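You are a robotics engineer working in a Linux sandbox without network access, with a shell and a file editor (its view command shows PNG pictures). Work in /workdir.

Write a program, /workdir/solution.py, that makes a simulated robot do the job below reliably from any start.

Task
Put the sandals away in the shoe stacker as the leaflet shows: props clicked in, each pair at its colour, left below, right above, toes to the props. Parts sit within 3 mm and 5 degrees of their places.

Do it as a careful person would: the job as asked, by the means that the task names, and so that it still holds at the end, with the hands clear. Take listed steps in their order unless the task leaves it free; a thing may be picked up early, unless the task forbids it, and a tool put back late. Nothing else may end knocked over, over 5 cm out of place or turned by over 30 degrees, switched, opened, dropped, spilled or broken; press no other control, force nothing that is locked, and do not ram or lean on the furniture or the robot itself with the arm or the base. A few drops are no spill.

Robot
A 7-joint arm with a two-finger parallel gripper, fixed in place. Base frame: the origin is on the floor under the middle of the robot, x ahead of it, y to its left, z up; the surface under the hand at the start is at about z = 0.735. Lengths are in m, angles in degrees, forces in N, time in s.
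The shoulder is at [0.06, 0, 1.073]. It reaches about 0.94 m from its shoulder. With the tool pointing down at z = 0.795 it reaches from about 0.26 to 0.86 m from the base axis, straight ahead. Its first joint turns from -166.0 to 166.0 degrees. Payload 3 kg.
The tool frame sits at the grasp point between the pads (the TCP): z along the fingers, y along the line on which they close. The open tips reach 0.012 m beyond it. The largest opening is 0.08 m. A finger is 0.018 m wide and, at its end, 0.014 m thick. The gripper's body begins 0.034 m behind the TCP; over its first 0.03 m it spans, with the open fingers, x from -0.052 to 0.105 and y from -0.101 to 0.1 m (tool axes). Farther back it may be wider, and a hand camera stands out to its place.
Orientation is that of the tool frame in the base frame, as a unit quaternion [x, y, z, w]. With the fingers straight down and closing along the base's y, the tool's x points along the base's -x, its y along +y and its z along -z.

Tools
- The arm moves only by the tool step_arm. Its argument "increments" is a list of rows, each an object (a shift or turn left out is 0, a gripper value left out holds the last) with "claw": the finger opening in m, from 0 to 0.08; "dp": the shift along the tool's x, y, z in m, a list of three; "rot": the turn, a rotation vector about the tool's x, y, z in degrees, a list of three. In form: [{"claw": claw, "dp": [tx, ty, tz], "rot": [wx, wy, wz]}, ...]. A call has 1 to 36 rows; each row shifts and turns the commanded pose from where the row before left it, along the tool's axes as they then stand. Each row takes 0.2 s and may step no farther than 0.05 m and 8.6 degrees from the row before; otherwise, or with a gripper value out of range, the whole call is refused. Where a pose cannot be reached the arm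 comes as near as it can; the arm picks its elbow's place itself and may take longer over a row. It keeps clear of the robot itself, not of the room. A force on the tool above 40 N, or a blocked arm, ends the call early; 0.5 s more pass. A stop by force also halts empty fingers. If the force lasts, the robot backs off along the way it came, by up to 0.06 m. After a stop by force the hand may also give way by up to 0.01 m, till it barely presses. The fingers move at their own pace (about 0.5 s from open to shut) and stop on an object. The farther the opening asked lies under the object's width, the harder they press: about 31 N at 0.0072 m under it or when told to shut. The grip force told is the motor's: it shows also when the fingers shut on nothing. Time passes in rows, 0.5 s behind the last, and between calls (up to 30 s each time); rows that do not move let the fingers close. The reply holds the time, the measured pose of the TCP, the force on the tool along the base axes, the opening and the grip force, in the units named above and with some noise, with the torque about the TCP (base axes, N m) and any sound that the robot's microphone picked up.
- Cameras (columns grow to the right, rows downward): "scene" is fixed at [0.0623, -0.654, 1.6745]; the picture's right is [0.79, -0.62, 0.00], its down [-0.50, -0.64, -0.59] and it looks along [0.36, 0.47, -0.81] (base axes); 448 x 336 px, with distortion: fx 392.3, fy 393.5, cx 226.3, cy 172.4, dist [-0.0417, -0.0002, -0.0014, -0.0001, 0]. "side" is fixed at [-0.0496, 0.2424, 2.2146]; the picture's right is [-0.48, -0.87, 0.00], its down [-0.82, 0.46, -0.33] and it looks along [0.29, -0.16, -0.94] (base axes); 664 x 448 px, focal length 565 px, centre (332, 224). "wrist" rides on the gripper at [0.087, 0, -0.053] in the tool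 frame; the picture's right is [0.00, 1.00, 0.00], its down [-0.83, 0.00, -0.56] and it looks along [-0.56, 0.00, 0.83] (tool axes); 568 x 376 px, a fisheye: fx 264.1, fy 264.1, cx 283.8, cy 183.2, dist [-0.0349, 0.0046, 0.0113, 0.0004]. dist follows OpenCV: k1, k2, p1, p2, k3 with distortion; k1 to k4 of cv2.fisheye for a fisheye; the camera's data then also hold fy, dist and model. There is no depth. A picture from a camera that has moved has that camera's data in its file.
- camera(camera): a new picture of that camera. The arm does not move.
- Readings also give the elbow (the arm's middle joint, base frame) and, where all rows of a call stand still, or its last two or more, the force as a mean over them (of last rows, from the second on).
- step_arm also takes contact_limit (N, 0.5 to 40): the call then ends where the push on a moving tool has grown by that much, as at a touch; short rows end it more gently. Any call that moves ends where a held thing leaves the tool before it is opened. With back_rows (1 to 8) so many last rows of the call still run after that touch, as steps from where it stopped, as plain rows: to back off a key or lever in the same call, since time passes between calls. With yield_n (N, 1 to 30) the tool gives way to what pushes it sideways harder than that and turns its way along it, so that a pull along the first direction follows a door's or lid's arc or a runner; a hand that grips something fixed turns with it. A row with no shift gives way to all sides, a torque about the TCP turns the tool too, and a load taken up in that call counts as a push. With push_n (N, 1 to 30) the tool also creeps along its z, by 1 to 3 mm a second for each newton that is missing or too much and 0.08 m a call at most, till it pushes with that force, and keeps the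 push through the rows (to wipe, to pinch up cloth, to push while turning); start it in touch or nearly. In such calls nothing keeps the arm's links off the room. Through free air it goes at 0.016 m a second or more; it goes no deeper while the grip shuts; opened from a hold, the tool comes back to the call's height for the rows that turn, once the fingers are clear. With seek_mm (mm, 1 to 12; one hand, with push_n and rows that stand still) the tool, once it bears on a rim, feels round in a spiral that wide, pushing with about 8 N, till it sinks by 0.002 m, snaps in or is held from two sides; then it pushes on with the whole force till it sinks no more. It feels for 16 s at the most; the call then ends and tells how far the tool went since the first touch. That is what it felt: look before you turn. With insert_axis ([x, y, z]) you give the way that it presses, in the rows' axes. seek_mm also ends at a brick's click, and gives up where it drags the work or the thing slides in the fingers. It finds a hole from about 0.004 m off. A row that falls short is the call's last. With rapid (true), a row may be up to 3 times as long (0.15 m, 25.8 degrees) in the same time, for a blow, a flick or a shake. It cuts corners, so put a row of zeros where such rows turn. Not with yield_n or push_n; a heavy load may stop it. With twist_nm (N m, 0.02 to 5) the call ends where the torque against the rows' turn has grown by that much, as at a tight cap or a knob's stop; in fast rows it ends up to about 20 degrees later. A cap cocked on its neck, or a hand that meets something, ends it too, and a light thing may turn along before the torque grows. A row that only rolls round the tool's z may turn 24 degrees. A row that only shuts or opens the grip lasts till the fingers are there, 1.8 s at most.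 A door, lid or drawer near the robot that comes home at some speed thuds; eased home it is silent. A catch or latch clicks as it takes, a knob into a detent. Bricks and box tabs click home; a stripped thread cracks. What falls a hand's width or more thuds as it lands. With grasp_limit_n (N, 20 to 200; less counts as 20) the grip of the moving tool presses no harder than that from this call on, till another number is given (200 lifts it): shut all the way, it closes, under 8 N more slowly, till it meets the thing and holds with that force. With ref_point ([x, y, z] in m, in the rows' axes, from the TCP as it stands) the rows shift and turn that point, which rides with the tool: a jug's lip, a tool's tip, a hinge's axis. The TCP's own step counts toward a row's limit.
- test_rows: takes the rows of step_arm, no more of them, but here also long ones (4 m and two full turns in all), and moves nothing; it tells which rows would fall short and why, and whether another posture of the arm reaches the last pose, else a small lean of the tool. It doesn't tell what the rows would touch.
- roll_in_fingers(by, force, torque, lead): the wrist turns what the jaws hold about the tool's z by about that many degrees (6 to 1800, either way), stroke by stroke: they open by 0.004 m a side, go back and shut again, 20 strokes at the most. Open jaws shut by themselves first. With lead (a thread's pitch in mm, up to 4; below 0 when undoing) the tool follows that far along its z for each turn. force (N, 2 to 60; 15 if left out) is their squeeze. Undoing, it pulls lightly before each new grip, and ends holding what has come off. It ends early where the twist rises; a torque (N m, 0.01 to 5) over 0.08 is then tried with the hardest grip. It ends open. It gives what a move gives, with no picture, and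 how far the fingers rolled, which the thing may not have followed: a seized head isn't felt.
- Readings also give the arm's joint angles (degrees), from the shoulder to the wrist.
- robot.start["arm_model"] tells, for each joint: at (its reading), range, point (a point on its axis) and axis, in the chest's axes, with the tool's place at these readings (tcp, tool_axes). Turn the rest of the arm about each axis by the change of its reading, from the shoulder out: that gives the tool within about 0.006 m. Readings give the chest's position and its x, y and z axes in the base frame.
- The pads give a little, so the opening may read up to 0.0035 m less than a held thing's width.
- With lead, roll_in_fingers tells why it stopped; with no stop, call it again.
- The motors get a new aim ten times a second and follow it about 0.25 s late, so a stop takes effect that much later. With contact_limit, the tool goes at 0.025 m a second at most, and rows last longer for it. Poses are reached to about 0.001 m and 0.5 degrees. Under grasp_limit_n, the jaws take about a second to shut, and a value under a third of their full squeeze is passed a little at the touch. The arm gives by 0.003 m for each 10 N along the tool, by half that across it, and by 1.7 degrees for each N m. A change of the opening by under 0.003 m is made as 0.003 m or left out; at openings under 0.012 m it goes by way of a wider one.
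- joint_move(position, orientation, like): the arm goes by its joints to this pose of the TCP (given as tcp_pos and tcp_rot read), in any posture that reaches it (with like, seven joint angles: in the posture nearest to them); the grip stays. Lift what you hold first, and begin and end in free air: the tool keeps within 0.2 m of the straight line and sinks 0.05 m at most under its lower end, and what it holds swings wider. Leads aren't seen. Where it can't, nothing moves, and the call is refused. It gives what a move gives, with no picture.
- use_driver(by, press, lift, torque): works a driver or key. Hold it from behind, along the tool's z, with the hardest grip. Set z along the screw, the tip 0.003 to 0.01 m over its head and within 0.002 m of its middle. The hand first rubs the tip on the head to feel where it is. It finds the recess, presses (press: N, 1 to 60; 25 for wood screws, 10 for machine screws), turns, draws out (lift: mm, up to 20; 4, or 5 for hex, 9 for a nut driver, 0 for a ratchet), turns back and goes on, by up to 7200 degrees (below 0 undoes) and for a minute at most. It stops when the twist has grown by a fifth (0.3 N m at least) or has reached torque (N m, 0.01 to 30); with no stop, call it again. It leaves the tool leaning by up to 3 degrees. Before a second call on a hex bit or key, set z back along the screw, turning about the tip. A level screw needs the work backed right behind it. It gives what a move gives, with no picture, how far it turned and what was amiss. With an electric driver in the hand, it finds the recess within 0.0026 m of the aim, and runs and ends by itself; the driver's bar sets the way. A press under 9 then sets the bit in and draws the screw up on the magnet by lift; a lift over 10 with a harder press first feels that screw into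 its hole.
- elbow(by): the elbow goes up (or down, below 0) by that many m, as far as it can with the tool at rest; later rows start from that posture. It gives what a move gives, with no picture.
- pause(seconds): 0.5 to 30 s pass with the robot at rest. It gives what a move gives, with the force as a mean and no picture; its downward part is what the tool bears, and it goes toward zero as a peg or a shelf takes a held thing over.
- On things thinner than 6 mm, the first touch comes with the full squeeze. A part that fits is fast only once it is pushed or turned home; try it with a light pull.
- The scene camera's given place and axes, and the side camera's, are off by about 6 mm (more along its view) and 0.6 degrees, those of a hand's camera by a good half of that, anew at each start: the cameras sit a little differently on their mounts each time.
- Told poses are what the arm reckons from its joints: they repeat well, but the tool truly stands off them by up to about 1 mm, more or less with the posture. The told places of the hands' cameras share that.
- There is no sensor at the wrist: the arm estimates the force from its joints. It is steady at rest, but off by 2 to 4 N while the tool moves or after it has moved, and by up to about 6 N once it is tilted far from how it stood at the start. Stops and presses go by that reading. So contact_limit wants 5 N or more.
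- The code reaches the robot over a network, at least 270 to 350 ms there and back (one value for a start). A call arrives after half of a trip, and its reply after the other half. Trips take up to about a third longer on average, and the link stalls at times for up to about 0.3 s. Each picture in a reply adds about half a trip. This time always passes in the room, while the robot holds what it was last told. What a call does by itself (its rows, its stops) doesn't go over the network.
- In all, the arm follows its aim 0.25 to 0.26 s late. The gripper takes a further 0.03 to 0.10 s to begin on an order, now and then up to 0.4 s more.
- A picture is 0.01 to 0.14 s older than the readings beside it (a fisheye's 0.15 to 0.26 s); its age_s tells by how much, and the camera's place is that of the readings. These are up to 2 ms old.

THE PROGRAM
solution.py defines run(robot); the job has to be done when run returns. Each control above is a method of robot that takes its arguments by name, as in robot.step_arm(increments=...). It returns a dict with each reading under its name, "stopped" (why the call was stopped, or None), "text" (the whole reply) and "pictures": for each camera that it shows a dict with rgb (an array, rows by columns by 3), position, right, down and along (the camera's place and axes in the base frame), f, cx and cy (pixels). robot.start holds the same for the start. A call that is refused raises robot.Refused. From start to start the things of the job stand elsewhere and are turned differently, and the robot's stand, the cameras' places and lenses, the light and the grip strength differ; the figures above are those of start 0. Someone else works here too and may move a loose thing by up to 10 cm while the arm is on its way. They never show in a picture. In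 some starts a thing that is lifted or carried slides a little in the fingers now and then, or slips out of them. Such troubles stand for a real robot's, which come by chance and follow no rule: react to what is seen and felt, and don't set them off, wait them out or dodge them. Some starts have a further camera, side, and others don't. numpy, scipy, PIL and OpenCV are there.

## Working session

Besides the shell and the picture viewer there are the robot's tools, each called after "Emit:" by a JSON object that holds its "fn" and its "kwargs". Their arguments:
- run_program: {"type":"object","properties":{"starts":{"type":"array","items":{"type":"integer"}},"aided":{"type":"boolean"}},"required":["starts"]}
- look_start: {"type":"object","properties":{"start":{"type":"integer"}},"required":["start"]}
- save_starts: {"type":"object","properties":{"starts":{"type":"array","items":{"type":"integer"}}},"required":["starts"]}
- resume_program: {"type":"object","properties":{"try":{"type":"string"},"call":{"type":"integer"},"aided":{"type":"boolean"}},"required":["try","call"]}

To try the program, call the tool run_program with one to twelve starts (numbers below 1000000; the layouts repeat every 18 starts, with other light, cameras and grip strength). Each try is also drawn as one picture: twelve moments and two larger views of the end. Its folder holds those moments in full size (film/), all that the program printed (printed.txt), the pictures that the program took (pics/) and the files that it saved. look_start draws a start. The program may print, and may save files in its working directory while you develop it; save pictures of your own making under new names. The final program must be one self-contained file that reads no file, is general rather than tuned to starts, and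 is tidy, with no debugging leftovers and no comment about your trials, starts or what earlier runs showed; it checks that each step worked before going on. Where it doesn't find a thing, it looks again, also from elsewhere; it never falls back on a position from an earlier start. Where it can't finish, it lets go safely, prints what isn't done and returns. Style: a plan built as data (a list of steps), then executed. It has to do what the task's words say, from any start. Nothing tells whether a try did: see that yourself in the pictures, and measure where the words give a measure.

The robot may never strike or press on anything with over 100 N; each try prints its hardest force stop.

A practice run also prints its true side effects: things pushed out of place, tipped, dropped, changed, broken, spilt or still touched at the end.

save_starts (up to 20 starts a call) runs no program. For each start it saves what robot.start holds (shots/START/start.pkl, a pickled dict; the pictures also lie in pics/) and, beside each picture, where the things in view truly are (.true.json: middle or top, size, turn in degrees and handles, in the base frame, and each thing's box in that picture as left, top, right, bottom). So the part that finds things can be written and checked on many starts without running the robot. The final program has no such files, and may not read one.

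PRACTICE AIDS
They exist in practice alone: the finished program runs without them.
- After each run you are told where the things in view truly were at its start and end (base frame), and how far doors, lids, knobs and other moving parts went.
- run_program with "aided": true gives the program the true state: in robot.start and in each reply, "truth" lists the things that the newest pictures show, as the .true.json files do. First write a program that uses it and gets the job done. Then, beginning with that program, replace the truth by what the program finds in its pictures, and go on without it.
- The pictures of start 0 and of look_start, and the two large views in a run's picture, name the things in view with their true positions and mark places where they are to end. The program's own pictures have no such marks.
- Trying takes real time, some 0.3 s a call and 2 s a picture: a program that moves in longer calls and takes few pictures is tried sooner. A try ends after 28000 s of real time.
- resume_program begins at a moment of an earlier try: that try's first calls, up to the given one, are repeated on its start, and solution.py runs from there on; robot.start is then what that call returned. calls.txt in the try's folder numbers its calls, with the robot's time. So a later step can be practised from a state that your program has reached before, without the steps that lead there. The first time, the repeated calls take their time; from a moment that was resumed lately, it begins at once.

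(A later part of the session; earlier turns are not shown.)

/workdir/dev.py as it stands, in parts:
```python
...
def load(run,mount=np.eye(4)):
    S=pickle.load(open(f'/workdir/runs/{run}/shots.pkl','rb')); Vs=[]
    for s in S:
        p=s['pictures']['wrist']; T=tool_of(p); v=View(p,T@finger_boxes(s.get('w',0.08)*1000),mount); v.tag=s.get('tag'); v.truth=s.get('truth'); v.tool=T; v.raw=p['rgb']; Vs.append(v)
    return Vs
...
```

```bash
cd /workdir && cat src/e_scene.py; cat dev.py
```

```text
# --------------------------------------------------------------------------------------- scene

TABLE_Z = 735.0
BOARD_Z, BAY_Z = TABLE_Z + 8, TABLE_Z + 22.5

# pose: the hand in the part's frame. opening, closing: what the fingers are told before and for the grip.
Grip = namedtuple('Grip', 'pose opening closing')
# rests: the attitudes in which it may lie, upright first. twins: poses of it that are as good.
# echoes: wrong poses that look much like the right one.
Kind = namedtuple('Kind', 'name shape grips rests twins echoes')


def leaning(x, y, z, yaws, pitches):
    """Hand poses over a point; a leaning hand is raised so that its tips go no deeper."""
    return [pose(x, y, z + 9 * abs(np.sin(np.radians(p))) + 12 * (np.cos(np.radians(p)) - 1), yaw, p)
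            for p in pitches for yaw in yaws]


def prop_kind():
    flat, sideways = pose(pitch=-90), pose(yaw=90, pitch=-90)
    grips = [Grip(pose(z=z, pitch=pitch), 80, 0) for pitch in (0, -12, 12) for z in (52, 58)]
    grips += [Grip(pose(z=z) @ flat @ G, 80, 0) for z in (56, 45)
              for G in leaning(0, 0, 5.5, (0, 180), (22, 12, 0, -20))]
    grips += [Grip(pose(z=56, yaw=90), 40, 0)]
    grips += [Grip(pose(z=56) @ turn @ sideways @ pose(z=22, pitch=pitch), 40, 0)
              for pitch in (22, 0) for turn in (pose(), pose(yaw=180))]
    rests = [pose(), pose(37, 0, 7.8, pitch=90), pose(37, 0, 35) @ inv(sideways)]
    return Kind('prop', PROP, grips, rests, [pose(), pose(yaw=180)], [])


def deck_kind():
    grips = [Grip(G, opening, 0) for opening in (74, 66) for x in (-15, -40, 15, -65, 45)
             for G in leaning(x, 0, 13.2, (0, 180), (0, -12, 12, -25))]
    echoes = [pose(x, yaw=yaw) for yaw in (0, 180) for x in (0, -20, 20)][1:]
    return Kind('deck', DECK, grips, [pose()], [pose()], [E @ pose(-3.6 * (E[0, 0] < 0)) for E in echoes])


def sandal_kind(colour, side):
    grips = [Grip(G, opening, 35) for opening in (68, 56) for x in (-22, -38, -8, -54)
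             for G in leaning(x, 2.6 * side, 13.5, (0, 180), (0, -12, 12, -25))]
    grips += [Grip(G, 76, 48) for G in leaning(36, 0, 19, (0, 180), (0, -15, 15, -30))]
    grips += [Grip(pose(36, 0, 32, yaw, pitch), 54, 0) for pitch in (0, 15, -15, 24, -24, -33) for yaw in (90, -90)]
    name = f"{'left' if side > 0 else 'right'} {colour} sandal"
    return Kind(name, sandal_shape(COLOURS[colour], side), grips, [pose()], [pose()], [])


class Part:
    """A thing to be put in. One that is seated is in its place and rides with the base."""

    def __init__(self, kind):
        self.kind, self.pose, self.seated, self.clicked = kind, None, False, False

    def solids(self):
        return self.pose @ self.kind.shape.solids


def merit(shape, T, share, views):
    """How well a fitted pose is borne out, by its edges and its colours (0 to 1)."""
    weights = np.array([abs(weight) for _, _, weight in shape.patches])
    return 0.7 * share + 0.3 * likeness(shape, T[None], views)[0] @ weights / weights.sum()


class Scene:
    """Where the base, the board, the leaflet and the parts are, as far as the pictures have shown."""

    def __init__(self):
        self.base = self.board = self.leaflet = self.grey = None
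        self.mount, self.bays = np.eye(4), {}
        kinds = [prop_kind()] * 3 + [deck_kind()] * 3 + [sandal_kind(c, s) for c in COLOURS for s in (1, -1)]
        self.parts = [Part(kind) for kind in kinds]

    def others(self, *but):
        return [part for part in self.parts if part.pose is not None and part not in but]

    def solids(self, *but):
        """The boxes of everything that stands on the board, but for the parts named."""
        fixed = [T @ shape.solids for T, shape in ((self.base, BASE), (self.leaflet, LEAFLET)) if T is not None]
        return np.concatenate([np.zeros((0, 4, 4)), *fixed, *(part.solids() for part in self.others(*but))])

    def ground(self):
        """The boxes of the table, the board and the wall at the table's left end."""
        table = boxes((-240, 600, -900, 700, -60, -8), (-600, 600, 610, 700, -60, 600))
        return self.board @ np.concatenate([BOARD.solids, table])

    def stacker(self):
        """The base and the parts seated on it, as one shape."""
        members = [(BASE, np.eye(4))] + [(p.kind.shape, inv(self.base) @ p.pose) for p in self.others() if p.seated]
        solids = np.concatenate([T @ shape.solids for shape, T in members])
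        patches = [(apply(T, points), tint, weight) for shape, T in members for points, tint, weight in shape.patches]
        patches = [(points[~hidden(points + 2 * UP, 2000 * UP, solids)], tint, weight)
                   for points, tint, weight in patches if weight > 0]
        return Shape(np.vstack([placed(shape.edges, T) for shape, T in members]),
                     [patch for patch in patches if len(patch[0])], solids)

    def move_base(self, seen):
        """Take over where on the board the base was seen, and what is seated on it."""
        base = pose(*seen[:2, 3], self.base[2, 3], heading(seen))
        for part in self.others():
            if part.seated:
                part.pose = base @ inv(self.base) @ part.pose
        self.base = base

    def sight_base(self, views, load=()):
        """The base's pose as these views show it, or None if it is not about where it was."""
        loose = [box for part in self.others() if not part.seated for box in part.solids()]
        T, share, count = fit(self.stacker(), self.base, views, (4, 4, 1.5, 0.3, 0.3, 1.5), [*loose, *load],
                              (14, 8, 5, 3, 3, 2, 2))
        if count < 60 or share < 0.5:
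            return None
        self.move_base(T)
        return T

    def find_base(self, views, frame, half):
        """Search the views for the base; True if it is found."""
        shape = BASE if self.base is None else self.stacker()
        found = []
        for _, T in Survey(views, frame, half).candidates(shape, np.eye(4), 4, turns=72):
            T = home_in(shape, T, views, np.array((5, 5, 1, 0.1, 0.1, 3)))
            found.append(fit(shape, T, views, (8, 8, 5, 0.5, 0.5, 4), reaches=(8, 6, 4, 3, 3, 2)))
        T, share, count = max(found, key=lambda result: result[1])
        if share < 0.55 or count < 200:
            return False
        if self.base is None:
            self.base = at_height(T, BAY_Z)
        self.move_base(T)
        return True

    def calibrate(self, views):
        """Find how the camera sits on its mount, from views of the base with the hand turned about."""
        marks, sightings = lattice((-100, 0, 100), (-130, 0, 130), (0,)), []
        for view in views:
            T, share, count = fit(BASE, self.base, [view], (8, 8, 5, 1, 1, 2), reaches=(14, 8, 5, 3, 3, 2, 2))
            if share > 0.6 and count > 300:
                sightings.append((view, view.project(apply(T, marks)), view.sees(apply(T, marks))))

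        def misses(x):
            points = apply(self.base @ pose(*x[6:]), marks)
            rows = [(view.project(points, view.told @ nudge(x[:6])) - at)[seen] for view, at, seen in sightings]
            return np.r_[np.concatenate(rows, None), x[:3] / 6, x[3:6] / 0.6, self.base[2, 3] + x[8] - BAY_Z]

        if len(sightings) < 4:
            return False
        best = least_squares(misses, np.zeros(10), loss='soft_l1', f_scale=0.5)
        if np.median(abs(best.fun)) > 0.6:
            return False
        self.mount, self.base = nudge(best.x[:6]), self.base @ pose(*best.x[6:])
        for view in views:
            view.camera = view.told @ self.mount
        return True

    def read_colours(self, views):
        """Take the grey of the board beside the base, and then each bay's colour; True if all three show."""
        beside = apply(self.base, lattice(range(-200, 110, 10), [*range(-440, -165, 10), *range(170, 445, 10)], (-14.5,)))
        colours = np.vstack([sample(view.rgb, view.project(beside)[None])[0][view.sees(beside)] for view in views])
        self.grey = np.percentile(colours, 40, axis=0)
        for _ in range(3):
            self.grey = np.median(colours[abs(np.log((colours + 3) / (self.grey + 3))).max(1) < 0.25], axis=0)
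        for view in views:
            view.classify(self.grey)
        frame = Shape(None, [(BAY_FRAME, tint, 1) for tint in COLOURS.values()], None)
        marks = likeness(frame, np.array([self.base @ pose(y=y) for y in BAYS]), views)
        self.bays = {list(COLOURS)[row.argmax()]: y for row, y in zip(marks, BAYS)}
        return len(self.bays) == 3

    def find_board_and_leaflet(self, views):
        """Search for both near the base; True if both are found."""
        guess = home_in(BOARD, self.base @ pose(-50, 0, -14.5), views, np.array((30, 30, 0.1, 0.1, 0.1, 4)))
        self.board, share, _ = fit(BOARD, guess, views, (20, 20, 0.1, 0.1, 0.1, 3), self.solids(), (16, 12, 8, 5, 3, 3))
        found = []
        for _, T in Survey(views, self.board @ pose(270, 0, -8), (160, 200)).candidates(LEAFLET, pose(yaw=-40), 3, 16, 80):
            T = home_in(LEAFLET, T, views, np.array((4, 4, 0.1, 0.1, 0.1, 4)))
            found.append(fit(LEAFLET, T, views, (5, 5, 1, 0.3, 0.3, 5)))
        T, leaflet_share, count = max(found, key=lambda result: result[1])
        if leaflet_share > 0.7 and count > 60:
            self.leaflet = T
        return share > 0.4 and self.leaflet is not None

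    def sight(self, part, guess, views, doubt, echoes=True, reaches=(12, 8, 5, 3, 3, 2, 2)):
        """Fit a part from a guess and from its echoes: the best pose, its share of edges found, their count."""
        kind, others = part.kind, self.solids(part)
        best = fit(kind.shape, guess, views, doubt, others, reaches)
        if echoes and kind.echoes:
            fits = [best] + [fit(kind.shape, best[0] @ E, views, doubt, others, (4, 3, 2)) for E in kind.echoes]
            best = max(fits, key=lambda f: merit(kind.shape, f[0], f[1], views) + 0.03 * (f is fits[0]))
        return best

    def is_gone(self, part, views):
        """Whether the views show that the part is not where it was."""
        _, share, count = self.sight(part, part.pose, views, (1.5, 1.5, 1, 1, 1, 1.5), False, (5, 3, 2))
        return count > 50 and share < 0.35

    def check(self, views):
        """Follow the parts that are still about where they were, and forget where the others were."""
        for part in sorted(self.others(), key=lambda part: -part.pose[2, 3]):
            T, share, count = self.sight(part, part.pose, views, (3, 3, 1, 1.5, 1.5, 3), reaches=(6, 4, 3, 2, 2))
            moved = offset(part.pose, T)
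            if count < 60:
                continue
            if share < 0.5:
                part.pose, part.seated = None, False
            elif not part.seated or (not part.clicked and (norm(moved[:3]) > 1.5 or norm(moved[3:]) > 2.5)):
                part.pose, part.seated = T, False

    def search(self, views, strays):
        """Look for the parts whose places are not known: flat on the board or, as strays, anyhow on anything."""
        survey = Survey(views, self.board, (300, 600))
        doubt = np.array((5, 5, 7, 10, 10, 7) if strays else (4, 4, 1.5, 1.5, 1.5, 5))
        found, lost = [], {part.kind.name: part for part in self.parts if part.pose is None}
        for part in lost.values():
            kind = part.kind
            rests = [raised(rest, z) for rest in kind.rests for z in (0, 16, 36, 60)] if strays else kind.rests[:1]
            for rest in rests:
                for _, T in survey.candidates(kind.shape, rest, 4 + 2 * sum(p.kind is kind for p in self.parts)):
                    if self.is_free(kind, T, 8):
                        T, share, count = self.sight(part, home_in(kind.shape, T, views, doubt), views, doubt)
                        if count > 80:
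                            found.append((merit(kind.shape, T, share, views), kind, T))
        for mark, kind, T in sorted(found, key=lambda result: -result[0]):
            waiting = [part for part in self.parts if part.kind is kind and part.pose is None]
            if waiting and mark > 0.62 and self.is_free(kind, T, 4):
                waiting[0].pose, waiting[0].clicked = T, False

    def is_free(self, kind, T, slack):
        """Whether a part could be at this pose without lying in another or under the table."""
        solids = T @ kind.shape.solids
        taken = [part.solids() for part in self.others()]
        return corners(solids)[:, 2].min() > TABLE_Z - slack and all(gap(solids, S) > -slack for S in taken)
import pickle,time,sys,glob,os
src=''.join(open(f).read() for f in sorted(glob.glob('/workdir/src/*.py')))
exec(compile(src,'sol','exec'),globals())
np.set_printoptions(precision=2,suppress=True,linewidth=200)
FLIP=np.diag([-1.,1,-1,1])
def finger_boxes(w):
    h=w/2
    return boxes(*[b for s in (-1,1) for b in ((-10,10,s*(h-2),s*(h+15),-13,13),(-12,12,s*(h+4),s*(h+36),-36,-8))])
def tool_of(pic):
    C=np.eye(4); C[:3,:3]=Rotation.from_matrix(np.array([pic['right'],pic['down'],pic['along']]).T).as_matrix(); C[:3,3]=np.array(pic['position'])*1000
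    M=np.eye(4); M[:3,:3]=Rotation.from_matrix(np.array([[0,1,0],[-0.829,0,-0.559],[-0.559,0,0.829]]).T).as_matrix(); M[:3,3]=87,0,-53
    return C@inv(M)
def load(run,mount=np.eye(4)):
    S=pickle.load(open(f'/workdir/runs/{run}/shots.pkl','rb')); Vs=[]
    for s in S:
        p=s['pictures']['wrist']; T=tool_of(p); v=View(p,T@finger_boxes(s.get('w',0.08)*1000),mount); v.tag=s.get('tag'); v.truth=s.get('truth'); v.tool=T; v.raw=p['rgb']; Vs.append(v)
    return Vs
def truth_pose(t):
    yaw=t['yaw']+(90 if 'sandal' not in t['name'] else 0)
    z=757.5 if t['name']=='stacker base' else t['foot_top_z'][0]*1000
    return pose(t['centre'][0]*1000,t['centre'][1]*1000,z,yaw)
def draw(v,items,zoom=2,crop=None,others=()):
    im=cv2.resize(v.raw[...,::-1],None,fx=zoom,fy=zoom,interpolation=cv2.INTER_CUBIC); im=(im*(0.75+0.25*cv2.resize(v.free,None,fx=zoom,fy=zoom)[...,None])).astype(np.uint8); allp=[]
    sol=np.array([b for sh,T in items for b in T@sh.solids]+list(others))
    for sh,T in items:
        P=apply(T,sh.edges[:,:3]); uv=v.project(P[v.sees_edges(placed(sh.edges,T),sol)]); allp.append(uv)
        for a in (uv+0.5)*zoom-0.5: cv2.circle(im,tuple(np.round(a).astype(int)),1 if zoom>1 else 0,(0,255,0),-1)
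    if crop:
        c=allp[0].mean(0) if len(allp[0]) else np.array([284,188]); o=np.clip((c-crop).astype(int),0,[568-2*crop[0],376-2*crop[1]])*zoom
        im=im[o[1]:o[1]+2*crop[1]*zoom,o[0]:o[0]+2*crop[0]*zoom]
    return im[::-1,::-1].copy()
def sheet(ims,n,out='/workdir/v/a.png'):
    ims=list(ims)
    while len(ims)%n: ims.append(ims[0]*0)
    cv2.imwrite(out,np.vstack([np.hstack(ims[i:i+n]) for i in range(0,len(ims),n)]))
def calibrate_dev(Vs,B,use=None):
    marks=lattice((-100,0,100),(-130,0,130),(0,)); obs=[]
    for v in (Vs if use is None else [Vs[i] for i in use]):
        T,share,n=fit(BASE,B,[v],(8,8,5,1,1,2),reaches=(12,8,5,3,3,2,2))
        if share>0.6 and n>250: obs.append((v,v.project(apply(T,marks)),v.sees(apply(T,marks))))
    def res(x):
        P=apply(B@pose(*x[6:]),marks); M=nudge(x[:6])
        return np.concatenate([(v.project(P,v.told@M)-q)[ok].ravel() for v,q,ok in obs]+[x[:3]/4,x[3:6]/0.4,[(B[2,3]+x[8]-757.5)/0.3]])
    r=least_squares(res,np.zeros(10),loss='soft_l1',f_scale=0.5); x=r.x
    for v in Vs: v.camera=v.told@nudge(x[:6])
    return B@pose(*x[6:]),x,len(obs),np.median(abs(r.fun))
```

```bash
cd /workdir && cat lib1.py e2.py; cat t5.py; ls runs/*; cat runs/005_start1/calls.txt | head -30
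```

```text
import numpy as np, pickle
from scipy.spatial.transform import Rotation as Rot
np.set_printoptions(precision=2,suppress=True,linewidth=170)
def pose(p=(0,0,0),yaw=0,pitch=0,roll=0):
    T=np.eye(4); T[:3,:3]=Rot.from_euler('ZYX',[yaw,-pitch,roll],degrees=True).as_matrix(); T[:3,3]=p; return T
FLIP=np.diag([-1.,1,-1,1]); inv=np.linalg.inv
def up(T,h): T=T.copy(); T[2,3]+=h; return T
def atz(T,z): T=T.copy(); T[2,3]=z; return T
def wrap(a): return (a+180)%360-180
def head(T): return np.degrees(np.arctan2(T[0,1]*-1,T[1,1]))
def twist(T): return (head(T)-np.degrees(np.arctan2(T[1,3],T[0,3]-0.06))+135)%360-135
class Arm:
    def __init__(s,robot):
        s.r=robot; s.take(robot.start); s.aim=s.T.copy(); s.shots=[]; s.truth=robot.start.get('truth')
    def take(s,r):
        s.last=r; s.T=np.eye(4); s.T[:3,:3]=Rot.from_quat(r['tcp_rot']).as_matrix(); s.T[:3,3]=r['tcp_pos']
        extra=[l for l in r['text'].split('\n') if not l.startswith(('time','tcp_','ft_force','moment','grip_w','grasp_f','joint','elbow','chest','stops so','mean force'))]
        if extra: print('    >>',r['time'],[e[:70] for e in extra])
        if r['stopped']:
            if 'lies on the row' in r['stopped'] and getattr(s,'path',None) is not None:
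                A=s.aim.copy(); d=s.path[-1][:3,3]-s.path[0][:3,3]; d/=np.linalg.norm(d)+1e-12
                A[:3,3]+=d*((s.T[:3,3]-A[:3,3])@d); s.aim=A
            else: s.aim=s.T.copy()
        old=getattr(s,'truth',None)
        if r.get('truth'):
            s.truth=r['truth']
            if old and len(old)==len(s.truth):
                for o,n in zip(old,s.truth):
                    if o['name']==n['name'] and np.linalg.norm(np.subtract(o['centre'],n['centre']))>0.004 and np.linalg.norm(n['centre']-s.T[:3,3])>0.045: print('    !! moved',r['time'],n['name'],o['centre'],o['yaw'],'->',n['centre'],n['yaw'],n['tilt'],'tcp',r['tcp_pos'])
        return r
    def send(s,path,claw=None,**kw):
        rows=[];A=s.aim; s.path=[A]+path
        for B in path:
            D=inv(A)@B; row={'dp':D[:3,3].tolist(),'rot':Rot.from_matrix(D[:3,:3]).as_rotvec(degrees=True).tolist()}
            if claw is not None: row['claw']=claw
            rows.append(row);A=B
        for i in range(0,len(rows),36):
            s.aim=path[min(i+36,len(rows))-1]; s.take(s.r.step_arm(increments=rows[i:i+36],**kw))
            if s.last['stopped']: break
        return s.last
    def go(s,B,step=0.035,ang=7,tag='',**kw):
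        A=s.aim; az=lambda T:np.degrees(np.arctan2(T[1,3],T[0,3]-0.06))
        dy=twist(B)-twist(A)+wrap(az(B)-az(A))
        rv=Rot.from_matrix((pose(yaw=dy)@A)[:3,:3].T@B[:3,:3]).as_rotvec()
        n=int(max(1,np.ceil(np.linalg.norm(B[:3,3]-A[:3,3])/step),np.ceil((abs(dy)+np.degrees(np.linalg.norm(rv)))/ang)))
        path=[]
        for t in np.arange(1,n+1)/n:
            T=pose(yaw=dy*t)@A; T[:3,:3]=T[:3,:3]@Rot.from_rotvec(rv*t).as_matrix(); T[:3,3]=A[:3,3]+t*(B[:3,3]-A[:3,3]); path.append(T)
        s.send(path,**kw)
        if tag: s.show(tag,B)
    def err(s,B): return (s.T[:3,3]-B[:3,3])*1000,Rot.from_matrix(s.T[:3,:3]@B[:3,:3].T).as_rotvec(degrees=True)
    def show(s,tag,B):
        print(tag,s.last['time'],*s.err(B),'F',s.last['ft_force'],'w',s.last['grip_width'],s.last['grasp_force'],np.round(s.last['joint angles']).astype(int))
    def settle(s,B,n=3):
        for i in range(n):
            dp,dr=s.err(B)
            if np.linalg.norm(dp)<0.35 and np.linalg.norm(dr)<0.2: break
            A=s.aim.copy(); A[:3,3]-=dp/1000*0.8; A[:3,:3]=Rot.from_rotvec(-dr*0.8,degrees=True).as_matrix()@A[:3,:3]
            if np.linalg.norm(dp)>20: break
            s.send([A]); s.show('   settle',B)
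    def shift(s,d,**kw):
        B=s.aim.copy(); B[:3,3]+=d; s.go(B,**kw)
    def claw(s,w):
        s.take(s.r.step_arm(increments=[{'claw':w}])); print('   claw',w,s.last['grip_width'],s.last['grasp_force'],s.last['ft_force'])
    def snap(s,tag):
        r=s.r.camera(camera='wrist'); r['tag']=tag; r['T']=s.T.copy(); r['w']=s.last['grip_width']; s.shots.append(r); s.truth=r.get('truth'); return r
    def near(s,name,p):
        c=[t for t in s.truth if name in t['name']]
        return min(c,key=lambda t:np.linalg.norm(np.array(t['centre'])-p)) if c else None
def run(robot):
    a=Arm(robot)
    try: job(a)
    finally: pickle.dump(a.shots,open('shots.pkl','wb'))
def job(a):
    k=Kin(a.r.start); r=a.r
    def jm(T,q,tag):
        t=a.last['time']
        try: a.take(r.joint_move(position=T[:3,3].tolist(),orientation=Rot.from_matrix(T[:3,:3]).as_quat().tolist(),like=np.degrees(q).tolist())); a.aim=T.copy()
        except r.Refused as e: print('refused',e)
        print(tag,'dt',round(a.last['time']-t,1),'like',np.degrees(q).round()); a.show(tag,T)
    def test(path):
        rows=[];A=a.aim
        for B in path:
            D=inv(A)@B; rows.append({'dp':D[:3,3].tolist(),'rot':Rot.from_matrix(D[:3,:3]).as_rotvec(degrees=True).tolist()});A=B
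        x=r.test_rows(increments=rows); print('TEST',{k:v for k,v in x.items() if k!='truth'})
    a.go(pose((0.4,0.45,1.05),45,-10)@FLIP); a.snap('over')
    b=a.near('stacker base',0); yaw=b['yaw']+90; B=pose((*b['centre'][:2],0.7575),yaw)
    for i,(u,v,p) in enumerate([(-0.03,-0.3,-20),(-0.03,0,-20),(-0.05,0.28,-10)]):
        a.go(B@pose((u,v,0.22),0,p)@FLIP,tag='survey'); a.snap('survey')
    things={}
    for s in a.shots:
        for t in s['truth']: things[(t['name'],tuple(t['centre']))]=t
    things=list(things.values()); loc=lambda t:(inv(B)@np.r_[t['centre'],1])[:3]
    test([up(a.aim,-0.05)]); test([up(a.aim,-0.05),pose((0.9,0.5,0.8),45)@FLIP])
    red=max([t for t in things if t['name'].startswith('red')],key=lambda t:loc(t)[1])
    O=pose((*red['centre'][:2],0.743),red['yaw']); T=O@pose((-0.022,0,0.0135))@FLIP
    a.go(up(T,0.12),tag='gap by rows'); a.snap('hover')
    a.go(up(T,0.04),tag='gap lower'); a.go(up(T,0.12),tag='gap up')
    H=B@pose((-0.03,0,0.2))@FLIP
    a.go(H,tag='home by rows'); a.go(up(H,0.02),tag='home again')
    jm(H,k.plain(H),'reset')
    q=k.ik(up(T,0.15),k.plain(T)); print(q)
    if q is not None: jm(up(T,0.15),q,'gap by joints'); a.go(up(T,0.04),tag='gap lower'); a.go(up(T,0.15),tag='gap up')
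    blue=max([t for t in things if t['name'].startswith('blue')],key=lambda t:loc(t)[1])
    O=pose((*blue['centre'][:2],0.743),blue['yaw'])
    best=None
    for p in (10,15,20,25,30):
        for y in (90,-90):
            for sg in (1,-1):
                G=pose((0.038,0,0.033),y,p*sg); T=O@G@FLIP; q=k.ik(T,k.plain(T)); q2=k.ik(up(T,0.08),k.plain(T))
                if best is None and q is not None and q2 is not None and np.degrees(q[3])>45: best=(G,T,q); print('strap grip',p*sg,y,np.degrees(q))
    G,T,q=best
    a.go(up(T,0.12),claw=0.055,tag='strap above'); a.snap('strap above'); a.go(up(T,0.04),tag='strap hover'); a.snap('strap hover')
    a.go(T,step=0.02,contact_limit=8,tag='down'); a.take(r.step_arm(increments=[{'claw':0}])); a.show('grip',T); a.snap('strap grip')
    a.go(up(T,0.05),step=0.02,tag='lift'); a.snap('strap lifted'); print(a.near('blue',a.T[:3,3]))
    S=B@pose((-0.03,-0.216,0.05),0); T2=S@G@FLIP
    a.go(atz(a.aim,0.9)); a.go(atz(T2,0.9),tag='stage'); a.snap('strap carried'); print(a.near('blue',a.T[:3,3]))
    T2=B@pose((0,-0.1,0))@G@FLIP
    a.go(atz(T2,0.9)); a.go(up(T2,0.02),tag='over'); a.go(up(T2,-0.002),step=0.004,contact_limit=6,tag='set'); a.claw(0.055); a.go(up(T2,0.1)); a.snap('set'); t=a.near('blue',T2[:3,3]); print(loc(t),t)
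    for lim,w in ((20,0),(200,0.040),(200,0.036),(200,0)):
        t=a.near('blue',T2[:3,3]); O=pose((*t['centre'][:2],0.7575),t['yaw']); T=O@pose((-0.022,0.0025,0.0135))@FLIP
        a.go(up(T,0.08),claw=0.07); a.go(T,step=0.02,contact_limit=8); a.take(r.step_arm(increments=[{'claw':w}],grasp_limit_n=lim)); a.show('foam %s %s'%(lim,w),T)
        a.go(up(T,0.02),step=0.01,tag='up'); a.snap('foam'); t=a.near('blue',T2[:3,3]); print(loc(t),t['yaw'],t['tilt'])
        a.go(T,step=0.01,tag='dn'); a.claw(0.07); a.go(up(T,0.08)); a.snap('foam done'); t=a.near('blue',T2[:3,3]); print(loc(t),t['yaw'],t['tilt'])
    print(a.last['text'])
from dev import *
def board_grey(Vs,B):
    P=apply(B,lattice(np.arange(-215,115,12),np.r_[-440:-165:12,165:440:12],(-14.5,)))
    c=np.vstack([sample(v.rgb,v.project(P)[None])[0][v.sees(P)] for v in Vs]); 
    m=np.median(c,0)
    for _ in range(3): m=np.median(c[abs(np.log((c+3)/(m+3))).max(1)<0.2],0)
    return m
for run in sys.argv[1:]:
    Vs=load(run)[:4]; t0=time.time()
    for v in Vs: v.classify(0.6*np.median(v.rgb[v.free>0],axis=0))
    S=Survey(Vs[:1],pose(400,200,757.5),(400,560)); c=S.candidates(BASE,np.eye(4),4,turns=60)
    tr={(t['name'],tuple(t['centre'])):t for v in Vs for t in v.truth}.values(); B=truth_pose([t for t in tr if t['name']=='stacker base'][0])
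    print(run,'base',[(round(float(m),2),offset(B,T)[[0,1,5]].round().tolist()) for m,T in c[:3]],round(time.time()-t0,1))
    B,x,n,r=calibrate_dev(Vs,B); g=board_grey(Vs[1:],B); print(g)
    for v in Vs: v.classify(g)
    S=Survey(Vs[1:],B@pose(-30,0,-14.5),(300,600))
    def show(name,shape,cands,doubt,fd,n):
        for m,T in cands:
            t0=time.time(); T1=home_in(shape,T,S.views,np.array(doubt)); T2,sh,cnt=fit(shape,T1,S.views,fd,B@BASE.solids)
            t=min([t for t in tr if name in t['name']],key=lambda t:norm(truth_pose(t)[:3,3]-T2[:3,3])); O=truth_pose(t)
            e=offset(O,T2); e0=offset(O,T)
            if name=='prop' and abs(e[5])>90: e=offset(O@pose(yaw=180),T2)
            print('  %s %.2f share %.2f n %d'%(n,m,sh,cnt),likeness(shape,T2[None],S.views)[0],e.round(1) if norm(e[:3])<40 else 'false')
    t0=time.time()
    show('prop',PROP,S.candidates(PROP,np.eye(4),6,24,180),(4,4,1,1,1,6),(4,4,.3,.3,.3,5),'prop')
    show('stacker deck',DECK,S.candidates(DECK,np.eye(4),7),(4,4,1,1,1,4),(4,4,.3,.3,.3,5),'deck')
    for col,tint in COLOURS.items():
        c=S.candidates(sandal_shape(tint,1),np.eye(4),3)
        for side in (1,-1): show(col,sandal_shape(tint,side),c,(4,4,2,2,2,5),(4,4,2,2,2,5),col+' '+'LR'[side<0])
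    SL=Survey(Vs,B@pose(220,0,-22.5),(150,200)); c=SL.candidates(LEAFLET,pose(yaw=-32),2,16,64)
    l=[t for t in tr if 'leaflet' in t['name']]
    for m,T in c:
        T2,sh,cnt=fit(LEAFLET,home_in(LEAFLET,T,Vs,np.array((4,4,.1,.1,.1,4))),Vs,(5,5,1,.3,.3,5)); print('  leaflet',m,sh,cnt,offset(truth_pose(l[0]),T2).round(1) if l else None)
    print(time.time()-t0)
runs/002_start0:
calls.txt
film
film.png
pics
printed.txt
shots.pkl
solution.py

runs/003_start0:
calls.txt
film
film.png
pics
printed.txt
shots.pkl
solution.py

runs/004_start0:
calls.txt
film
film.png
pics
printed.txt
shots.pkl
solution.py

runs/005_start1:
calls.txt
film
film.png
pics
printed.txt
shots.pkl
solution.py

runs/005_start12:
calls.txt
film
film.png
pics
printed.txt
shots.pkl
solution.py

runs/005_start15:
calls.txt
film
film.png
pics
printed.txt
shots.pkl
solution.py

runs/005_start3:
calls.txt
film
film.png
pics
printed.txt
shots.pkl
solution.py

runs/005_start5:
calls.txt
film
film.png
pics
printed.txt
shots.pkl
solution.py

runs/005_start7:
calls.txt
film
film.png
pics
printed.txt
shots.pkl
solution.py

runs/006_start8:
calls.txt
film
film.png
pics
printed.txt
shots.pkl
solution.py
1 1.9 s step_arm
2 2.3 s camera
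3 6.5 s step_arm
4 6.9 s camera
5 11.6 s step_arm
6 11.9 s camera
7 14.7 s step_arm
8 15.1 s camera
9 16.3 s step_arm
10 20.6 s step_arm
11 21.8 s step_arm
12 22.2 s camera
13 25.0 s step_arm
14 26.8 s step_arm
15 28.3 s step_arm
16 29.8 s step_arm
17 31.6 s step_arm
18 33.4 s pause
19 34.5 s step_arm
20 34.8 s camera
21 36.1 s step_arm
22 41.5 s step_arm
23 42.8 s step_arm
24 43.2 s camera
25 46.0 s step_arm
26 47.8 s step_arm
27 49.2 s step_arm
28 50.6 s step_arm
29 54.2 s step_arm
30 56.0 s step_arm
```

```bash
cd /workdir && cat aided1.py; cat shots/0/pics/000_scene.true.json | head -c 3000; nproc; free -g
```

```text
import numpy as np, pickle
from scipy.spatial.transform import Rotation as Rot
np.set_printoptions(precision=2,suppress=True,linewidth=170)
def pose(p=(0,0,0),yaw=0,pitch=0,roll=0):
    T=np.eye(4); T[:3,:3]=Rot.from_euler('ZYX',[yaw,-pitch,roll],degrees=True).as_matrix(); T[:3,3]=p; return T
FLIP=np.diag([-1.,1,-1,1]); inv=np.linalg.inv
def up(T,h): T=T.copy(); T[2,3]+=h; return T
def atz(T,z): T=T.copy(); T[2,3]=z; return T
def wrap(a): return (a+180)%360-180
def head(T): return np.degrees(np.arctan2(T[0,1]*-1,T[1,1]))
def twist(T): return (head(T)-np.degrees(np.arctan2(T[1,3],T[0,3]-0.06))+135)%360-135
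class Arm:
    def __init__(s,robot):
        s.r=robot; s.take(robot.start); s.aim=s.T.copy(); s.shots=[]; s.truth=robot.start.get('truth')
    def take(s,r):
        s.last=r; s.T=np.eye(4); s.T[:3,:3]=Rot.from_quat(r['tcp_rot']).as_matrix(); s.T[:3,3]=r['tcp_pos']
        extra=[l for l in r['text'].split('\n') if not l.startswith(('time','tcp_','ft_force','moment','grip_w','grasp_f','joint','elbow','chest','stops so','mean force'))]
        if extra: print('    >>',r['time'],[e[:70] for e in extra])
        if r['stopped']:
            if 'lies on the row' in r['stopped'] and getattr(s,'path',None) is not None:
                A=s.aim.copy(); d=s.path[-1][:3,3]-s.path[0][:3,3]; d/=np.linalg.norm(d)+1e-12
                A[:3,3]+=d*((s.T[:3,3]-A[:3,3])@d); s.aim=A
            else: s.aim=s.T.copy()
        old=getattr(s,'truth',None)
        if r.get('truth'):
            s.truth=r['truth']
            if old and len(old)==len(s.truth):
                for o,n in zip(old,s.truth):
                    if o['name']==n['name'] and np.linalg.norm(np.subtract(o['centre'],n['centre']))>0.004 and np.linalg.norm(n['centre']-s.T[:3,3])>0.045: print('    !! moved',r['time'],n['name'],o['centre'],o['yaw'],'->',n['centre'],n['yaw'],n['tilt'],'tcp',r['tcp_pos'])
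        return r
    def send(s,path,claw=None,**kw):
        rows=[];A=s.aim; s.path=[A]+path
        for B in path:
            D=inv(A)@B; row={'dp':D[:3,3].tolist(),'rot':Rot.from_matrix(D[:3,:3]).as_rotvec(degrees=True).tolist()}
            if claw is not None: row['claw']=claw
            rows.append(row);A=B
        for i in range(0,len(rows),36):
            s.aim=path[min(i+36,len(rows))-1]; s.take(s.r.step_arm(increments=rows[i:i+36],**kw))
            if s.last['stopped']: break
        return s.last
    def go(s,B,step=0.035,ang=7,tag='',**kw):
        A=s.aim; az=lambda T:np.degrees(np.arctan2(T[1,3],T[0,3]-0.06))
        dy=twist(B)-twist(A)+wrap(az(B)-az(A))
        rv=Rot.from_matrix((pose(yaw=dy)@A)[:3,:3].T@B[:3,:3]).as_rotvec()
        n=int(max(1,np.ceil(np.linalg.norm(B[:3,3]-A[:3,3])/step),np.ceil((abs(dy)+np.degrees(np.linalg.norm(rv)))/ang)))
        path=[]
        for t in np.arange(1,n+1)/n:
            T=pose(yaw=dy*t)@A; T[:3,:3]=T[:3,:3]@Rot.from_rotvec(rv*t).as_matrix(); T[:3,3]=A[:3,3]+t*(B[:3,3]-A[:3,3]); path.append(T)
        s.send(path,**kw)
        if tag: s.show(tag,B)
    def err(s,B): return (s.T[:3,3]-B[:3,3])*1000,Rot.from_matrix(s.T[:3,:3]@B[:3,:3].T).as_rotvec(degrees=True)
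    def show(s,tag,B):
        print(tag,s.last['time'],*s.err(B),'F',s.last['ft_force'],'w',s.last['grip_width'],s.last['grasp_force'],np.round(s.last['joint angles']).astype(int))
    def settle(s,B,n=3):
        for i in range(n):
            dp,dr=s.err(B)
            if np.linalg.norm(dp)<0.35 and np.linalg.norm(dr)<0.2: break
            A=s.aim.copy(); A[:3,3]-=dp/1000*0.8; A[:3,:3]=Rot.from_rotvec(-dr*0.8,degrees=True).as_matrix()@A[:3,:3]
            if np.linalg.norm(dp)>20: break
            s.send([A]); s.show('   settle',B)
    def shift(s,d,**kw):
        B=s.aim.copy(); B[:3,3]+=d; s.go(B,**kw)
    def claw(s,w):
        s.take(s.r.step_arm(increments=[{'claw':w}])); print('   claw',w,s.last['grip_width'],s.last['grasp_force'],s.last['ft_force'])
    def snap(s,tag):
        r=s.r.camera(camera='wrist'); r['tag']=tag; r['T']=s.T.copy(); r['w']=s.last['grip_width']; s.shots.append(r); s.truth=r.get('truth'); return r
    def near(s,name,p):
        c=[t for t in s.truth if name in t['name']]
        return min(c,key=lambda t:np.linalg.norm(np.array(t['centre'])-p)) if c else None
def run(robot):
    a=Arm(robot)
    try: job(a)
    finally: pickle.dump(a.shots,open('shots.pkl','wb'))
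def job(a):
    a.go(pose((0.42,0.15,1.05),20,-20)@FLIP); a.snap('over')
    b=a.near('stacker base',0); yaw=b['yaw']+90; B=pose((*b['centre'][:2],0.7575),yaw)
    for i,(u,v,p) in enumerate([(0,0.3,-25),(0,-0.3,-25),(-0.03,0,-25)]):
        a.go(B@pose((u,v,0.24),0,p)@FLIP); a.snap('survey')
    things={}
    for s in a.shots:
        for t in s['truth']: things[(t['name'],tuple(t['centre']))]=t
    things=list(things.values())
    loc=lambda t:(inv(B)@np.r_[t['centre'],1])[:3]
    def inhand(tag,name):
        t=a.near(name,a.T[:3,3])
        if t: print('   inhand',tag,a.last['time'],(inv(a.T)@np.r_[t['centre'],1])[:3]*1000,round(wrap(t['yaw']-head(a.T))),t['tilt'],a.last['grip_width'],a.last['grasp_force'])
    def elbow():
        if abs(a.last['joint angles'][2])>35:
            q=a.last['joint angles']; a.take(a.r.elbow(by=0.3)); print('   elbow',q,a.last['joint angles'],a.err(a.aim)); a.aim=a.T.copy()
    def carry(name,t,G,hover,w,turn=0):
        a.go(atz(a.aim,max(0.9,a.aim[2,3])))
        for k in range(3):
            O=pose((*t['centre'][:2],t['foot_top_z'][0]),t['yaw']+turn); T=O@G@FLIP
            if name=='prop' and not -90<twist(T)<90: O=O@pose(yaw=180); T=O@G@FLIP
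            print('==',name,t['centre'],t['yaw'],'twist',twist(T))
            if not -112<twist(T)<202 or np.hypot(T[0,3]-0.06,T[1,3])>0.785: print('SKIP'); return False
            a.go(atz(T,0.89),claw=w,tag='above'); a.go(up(T,hover)); a.snap(name+' hover')
            t2=a.near(t['name'],np.array(t['centre']))
            if np.linalg.norm(np.subtract(t2['centre'],t['centre']))<0.002: break
            print('MOVED',t2); t=t2; a.go(atz(a.aim,0.9))
        a.go(T,step=0.02,contact_limit=8,tag='down')
        if a.last['stopped']: a.snap('blocked'); a.go(up(T,0.1)); return False
        a.claw(0.0); inhand('grip',t['name'])
        a.go(up(T,0.03),step=0.015); inhand('lift1',t['name']); a.go(atz(T,0.87+G[2,3])); inhand('lift2',t['name']); return True
    def report(name,p):
        t=a.near(name,p)
        if t: print('   TRUE',name,loc(t)*1000,wrap(t['yaw']-yaw),t['tilt'],t['foot_top_z'])
    def lost(name):
        if a.last['grip_width']<0.01:
            a.take(a.r.pause(seconds=1)); print('LOST',a.last['tcp_pos']); report(name,a.T[:3,3]); a.go(atz(a.aim,0.95),claw=0.08); a.snap('lost'); return True
    bays={'red':0.1,'yellow':0,'blue':-0.1}
    props=sorted([t for t in things if t['name']=='deck prop'],key=lambda t:-loc(t)[1])
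    for t,v in zip(props,bays.values()):
        G=pose((0,0,0.052))
        if not carry('prop',t,G,0.045,0.08,90) or lost('prop'): continue
        T=B@pose((0.101,v,0))@G@FLIP
        a.go(atz(T,a.aim[2,3]),tag='over'); inhand('over','prop')
        if lost('prop'): continue
        elbow(); a.go(up(T,0.017),step=0.02); a.settle(up(T,0.017)); inhand('hover','prop'); a.snap('prop held')
        if lost('prop'): continue
        a.shift([0,0,-0.02],step=0.002,contact_limit=10); a.show('insert',T)
        a.take(a.r.step_arm(increments=[{}]*8,push_n=25,seek_mm=3)); a.show('push',T); a.aim=a.T.copy()
        a.claw(0.08); a.go(up(T,0.05),step=0.02); a.snap('prop done'); report('prop',T[:3,3])
    def sandal(col,side):
        c=sorted([t for t in things if t['name'].startswith(col)],key=lambda t:loc(t)[1])
        lefty={'red':0,'yellow':1,'blue':1}[col]
        return c[lefty if side>0 else 1-lefty]
    D=pose((0.0032,0,0.0446),0,12.8)
    def put(name,t,G,P,hover,w):
        if not carry(name,t,G,hover,w,90 if name=='deck' else 0) or lost(t['name']): return
        T=P@G@FLIP
        a.go(atz(T,max(a.aim[2,3],T[2,3]+0.04)),tag='over'); inhand('over',t['name'])
        if lost(t['name']): return
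        elbow(); a.go(up(T,0.02),step=0.02); a.settle(up(T,0.02)); inhand('hover',t['name']); a.snap(name+' held')
        if lost(t['name']): return
        a.shift([0,0,-0.022],step=0.003,contact_limit=6); a.show('down',T)
        a.claw(w); a.go(up(T,0.07),step=0.02); a.snap(name+' done'); report(t['name'],T[:3,3])
    for col,v in bays.items(): put('left',sandal(col,1),pose((-0.022,0.0025,0.0135)),B@pose((0,v,0)),0.05,0.07)
    decks=sorted([t for t in things if t['name']=='stacker deck'],key=lambda t:-loc(t)[1])
    for t,v in zip(decks,bays.values()): put('deck',t,pose((-0.015,0,0.0132)),B@pose((0,v,0))@D,0.05,0.076)
    for col,v in bays.items(): put('right',sandal(col,-1),pose((-0.022,-0.0025,0.0135)),B@pose((0,v,0))@D@pose((-0.0187,0,0.009)),0.05,0.07)
    a.go(atz(a.aim,1.0)); a.go(B@pose((-0.03,0,0.24),0,-25)@FLIP); a.snap('end')
{"time_s": 0.0, "things": [{"name": "red beach sandal", "centre": [0.586, -0.439, 0.763], "size": [0.16, 0.059, 0.04], "yaw": -51.0, "tilt": 0, "foot_top_z": [0.743, 0.783], "box": [298, 221, 360, 249]}, {"name": "stacker deck", "centre": [0.497, 0.208, 0.753], "size": [0.058, 0.222, 0.021], "yaw": -90.0, "tilt": 0, "foot_top_z": [0.743, 0.764], "box": [133, 93, 199, 134]}, {"name": "red beach sandal", "centre": [0.489, 0.331, 0.763], "size": [0.16, 0.059, 0.04], "yaw": -87.0, "tilt": 0, "foot_top_z": [0.743, 0.783], "box": [131, 80, 164, 107]}, {"name": "yellow beach sandal", "centre": [0.334, 0.402, 0.763], "size": [0.16, 0.059, 0.04], "yaw": -98.0, "tilt": 0, "foot_top_z": [0.743, 0.783], "box": [85, 86, 110, 118]}, {"name": "stacker deck", "centre": [0.317, 0.032, 0.753], "size": [0.058, 0.222, 0.021], "yaw": 180.0, "tilt": 0, "foot_top_z": [0.743, 0.764], "box": [121, 142, 178, 203]}, {"name": "yellow beach sandal", "centre": [0.32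, -0.418, 0.763], "size": [0.16, 0.059, 0.04], "yaw": 118.0, "tilt": 0, "foot_top_z": [0.743, 0.783], "box": [215, 269, 278, 307]}, {"name": "blue beach sandal", "centre": [0.628, 0.303, 0.763], "size": [0.16, 0.059, 0.04], "yaw": -178.0, "tilt": 0, "foot_top_z": [0.743, 0.783], "box": [163, 70, 203, 93]}, {"name": "stacker deck", "centre": [0.497, -0.224, 0.753], "size": [0.058, 0.222, 0.021], "yaw": -90.0, "tilt": 0, "foot_top_z": [0.743, 0.764], "box": [214, 172, 286, 227]}, {"name": "blue beach sandal", "centre": [0.447, -0.366, 0.763], "size": [0.16, 0.059, 0.04], "yaw": 91.0, "tilt": 0, "foot_top_z": [0.743, 0.783], "box": [246, 220, 296, 268]}, {"name": "deck prop", "centre": [0.317, 0.204, 0.78], "size": [0.07, 0.016, 0.075], "yaw": 0.0, "tilt": 0, "foot_top_z": [0.743, 0.818], "box": [104, 116, 131, 143]}, {"name": "deck prop", "centre": [0.317, -0.143, 0.78], "size": [0.07, 0.016, 0.075], "yaw": 0.0, "tilt": 0, "foot_top_z": [0.743, 0.818], "box": [167, 190, 193, 219]}, {"name": "deck prop", "centre": [0.317, -0.218, 0.78], "size": [0.07, 0.016, 0.075], "yaw": 0.0, "tilt": 0, "foot_top_z": [0.743, 0.818], "box": [183, 210, 209, 239]}, {"name": "stacker base", "centre": [0.497, -0.008, 0.763], "size": [0.31, 0.235, 0.041], "yaw": -90.0, "tilt": 0, "foot_top_z": [0.743, 0.784], "box": [146, 106, 268, 206]}, {"name": "grey work board", "centre": [0.447, -0.008, 0.739], "size": [0.9, 0.35, 0.008], "yaw": -90.0, "tilt": 0, "foot_top_z": [0.735, 0.743], "box": [76, 65, 333, 314]}, {"name": "stacker leaflet", "centre": [0.789, 0.008, 0.868], "size": [0.42, 0.193, 0.265], "yaw": -92.0, "tilt": 0, "foot_top_z": [0.735, 1.0], "box": [216, 19, 349, 162]}]}2
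               total        used        free      shared  buff/cache   available
Mem:               3           0           3           0           0           3
Swap:              0           0           0
```

View /workdir/start0/pics/000_scene.png

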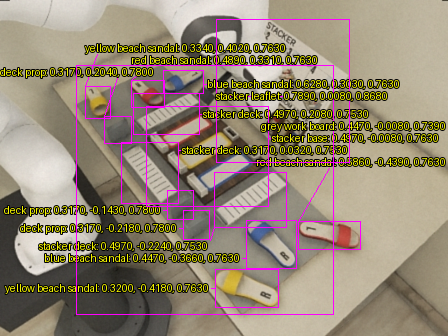

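```bash
cd /workdir && ls runs/005_start1/pics | head -4; cat runs/005_start1/pics/$(ls runs/005_start1/pics | grep json | tail -1); echo; grep -n -A6 "insert" runs/005_start1/printed.txt | head -40; python3 - <<'E'
import pickle,glob
for i in range(18):
    s=pickle.load(open(f'shots/{i}/start.pkl','rb'))
    import json
    t=json.load(open(f'shots/{i}/pics/000_scene.true.json'))['things']
    b=[x for x in t if 'base' in x['name']]
    print(i,s['tcp_pos'],s['tcp_rot'],s['chest position'],b[0]['centre'] if b else None,b[0]['yaw'] if b else None,b[0]['foot_top_z'] if b else None)
print(s.keys()); print(s['text'][:1500])
E
```

```text
000_scene.json
000_scene.png
000_side.json
000_side.png
{"position": [0.2962, 0.3539, 1.0825], "right": [-0.7063, 0.7079, 0.0072], "down": [0.6989, 0.6957, 0.166], "along": [0.1125, 0.1223, -0.9861], "f": 264.1, "cx": 283.8, "cy": 183.2, "fy": 264.1, "dist": [-0.0349, 0.0046, 0.0113, 0.0004], "model": "fisheye", "age_s": 0.214}
27:insert 62.1 [-0.12 -0.32 12.  ] [-0.19  0.17  0.03] F [-1.1, 1.9, 0.3] w 0.0695 38.0 [ 31  34  23 113 -21  37  22]
28-    >> 65.1 ['the tool went since the first touch: [-0.0008, -0.0006, -0.0117]', 'heard: snap', 'stopped in row 8: it sank and bears again, or is held from two sides; ']
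29-push 65.1 [-0.72 -0.72 -0.1 ] [-0.04  0.11  0.65] F [-1.5, 1.4, -1.0] w 0.0695 37.8 [ 31  36  22 113 -22  36  22]
30-   claw 0.08 0.08 0.1 [-1.3, 1.5, -2.1]
31-   TRUE prop [100.41   0.    37.5 ] 90.0 0 [0.757, 0.832]
32-== prop [0.378, 0.141, 0.78] 45.0 twist -68.9123175517509
33-above 73.5 [-0.7  0.2 -0.7] [-0.11  0.04 -0.18] F [-1.9, 2.5, -1.7] w 0.08 0.0 [ 12 -13  13 166   6  28  65]
--
46:insert 94.2 [-0.43 -0.01 11.  ] [-0.18  0.42 -0.33] F [-1.8, 2.8, 0.6] w 0.0695 37.3 [ 25  33  18 114 -17  36  10]
47-    >> 97.3 ['the tool went since the first touch: [-0.0008, -0.001, -0.0119]', 'heard: snap', 'stopped in row 8: it sank and bears again, or is held from two sides; ']
48-push 97.3 [-1.13 -1.01 -1.2 ] [-0.11 -0.04 -0.23] F [-1.6, 0.6, 1.0] w 0.0695 37.8 [ 26  34  18 114 -18  34  11]
49-   claw 0.08 0.0795 0.0 [-0.9, 1.6, -1.1]
50-   TRUE prop [101.12 -99.7   37.5 ] 90.0 0 [0.757, 0.832]
51-== left [0.715, 0.174, 0.763] -51.0 twist -67.67808565802552
52-above 105.4 [ 1.2   0.13 -0.6 ] [ 0.3   0.36 -0.08] F [-1.0, 3.4, -4.6] w 0.0695 0.1 [18 34 -1 98  1 48 67]
0 [0.497, -0.16, 1.0678] [0.0, 1.0, 0.0, -0.001] [-0.0, 0.0002, 1.073] [0.497, -0.008, 0.763] -90.0 [0.743, 0.784]
1 [0.4197, 0.3055, 1.0437] [0.0, 1.0, 0.0, 0.0] [0.0002, -0.0, 1.073] [0.357, 0.416, 0.763] -45.0 [0.743, 0.784]
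2 [0.4564, -0.0558, 1.0324] [0.001, 1.0, 0.0, 0.0] [-0.0, 0.0002, 1.0728] [0.497, -0.008, 0.763] -90.0 [0.743, 0.784]
3 [0.3564, 0.3291, 1.0784] [0.0, 1.0, 0.0, 0.0] [0.0001, -0.0001, 1.073] [0.392, 0.452, 0.763] -45.0 [0.743, 0.784]
4 [0.4015, 0.3311, 1.0118] [0.0, 1.0, 0.0, -0.001] [0.0, 0.0001, 1.0729] [0.428, 0.487, 0.763] -45.0 [0.743, 0.784]
5 [0.2233, 0.3795, 1.0112] [0.001, 1.0, 0.001, 0.0] [0.0002, 0.0, 1.0731] None None None
6 [0.4116, 0.3189, 1.0335] [-0.001, 1.0, 0.0, 0.0] [-0.0, -0.0001, 1.073] [0.547, 0.092, 0.763] -90.0 [0.743, 0.784]
7 [0.4527, 0.0622, 1.0413] [-0.001, 1.0, 0.0, 0.001] [0.0, 0.0001, 1.073] [0.547, 0.092, 0.763] -90.0 [0.743, 0.784]
8 [0.2596, 0.42, 1.0091] [0.0, 1.0, -0.001, 0.0] [-0.0, 0.0001, 1.073] [0.463, 0.523, 0.763] -45.0 [0.743, 0.784]
9 [0.0775, 0.3864, 1.005] [-0.001, 1.0, 0.001, 0.001] [-0.0, -0.0002, 1.0729] [0.392, 0.452, 0.763] -45.0 [0.743, 0.784]
10 [0.5183, 0.211, 0.9958] [0.0, 1.0, 0.0, 0.0] [0.0002, 0.0, 1.0729] [0.357, 0.487, 0.763] -45.0 [0.743, 0.784]
11 [0.4694, -0.0883, 1.0242] [0.0, 1.0, 0.0, 0.0] [-0.0001, 0.0001, 1.0729] [0.547, 0.042, 0.763] -90.0 [0.743, 0.784]
12 [0.4076, 0.2646, 1.0167] [0.0, 1.0, 0.0, 0.001] [-0.0001, -0.0002, 1.0731] [0.392, 0.523, 0.763] -45.0 [0.743, 0.784]
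13 [0.4191, 0.1616, 1.0414] [0.0, 1.0, 0.0, 0.0] [-0.0001, 0.0002, 1.073] [0.392, 0.452, 0.763] -45.0 [0.743, 0.784]
14 [0.4424, 0.2506, 1.0131] [0.0, 1.0, 0.0, -0.001] [-0.0, 0.0001, 1.073] [0.392, 0.523, 0.763] -45.0 [0.743, 0.784]
15 [0.3769, 0.414, 1.0499] [0.0, 1.0, 0.001, 0.001] [-0.0001, -0.0001, 1.0729] None None None
16 [0.2978, 0.3444, 0.9845] [-0.001, 1.0, 0.0, 0.0] [-0.0, -0.0, 1.0731] [0.428, 0.346, 0.763] -45.0 [0.743, 0.784]
17 [0.4035, 0.1023, 1.0391] [0.0, 1.0, 0.0, 0.0] [0.0001, -0.0, 1.0731] [0.428, 0.416, 0.763] -45.0 [0.743, 0.784]
dict_keys(['stopped', 'text', 'time', 'tcp_pos', 'tcp_rot', 'ft_force', 'moment', 'grip_width', 'grasp_force', 'joint angles', 'elbow', 'chest position', 'chest axes', 'pictures', 'arm_model'])
time: 0.0
tcp_pos: [0.4035, 0.1023, 1.0391]
tcp_rot: [0.0, 1.0, 0.0, 0.0]
ft_force: [0.0, 0.0, 0.0]
moment: [0.0, 0.0, 0.0]
grip_width: 0.08
grasp_force: 0.0
joint angles: [16.1, -31.9, 0.5, 154.7, 0.3, 57.2, 16.4]
elbow: [-0.0339, -0.0262, 1.3851]
chest position: [0.0001, -0.0, 1.0731]
chest axes: [[1.0, 0.0, 0.0], [0.0, 1.0, 0.0], [0.0, 0.0, 1.0]]
```

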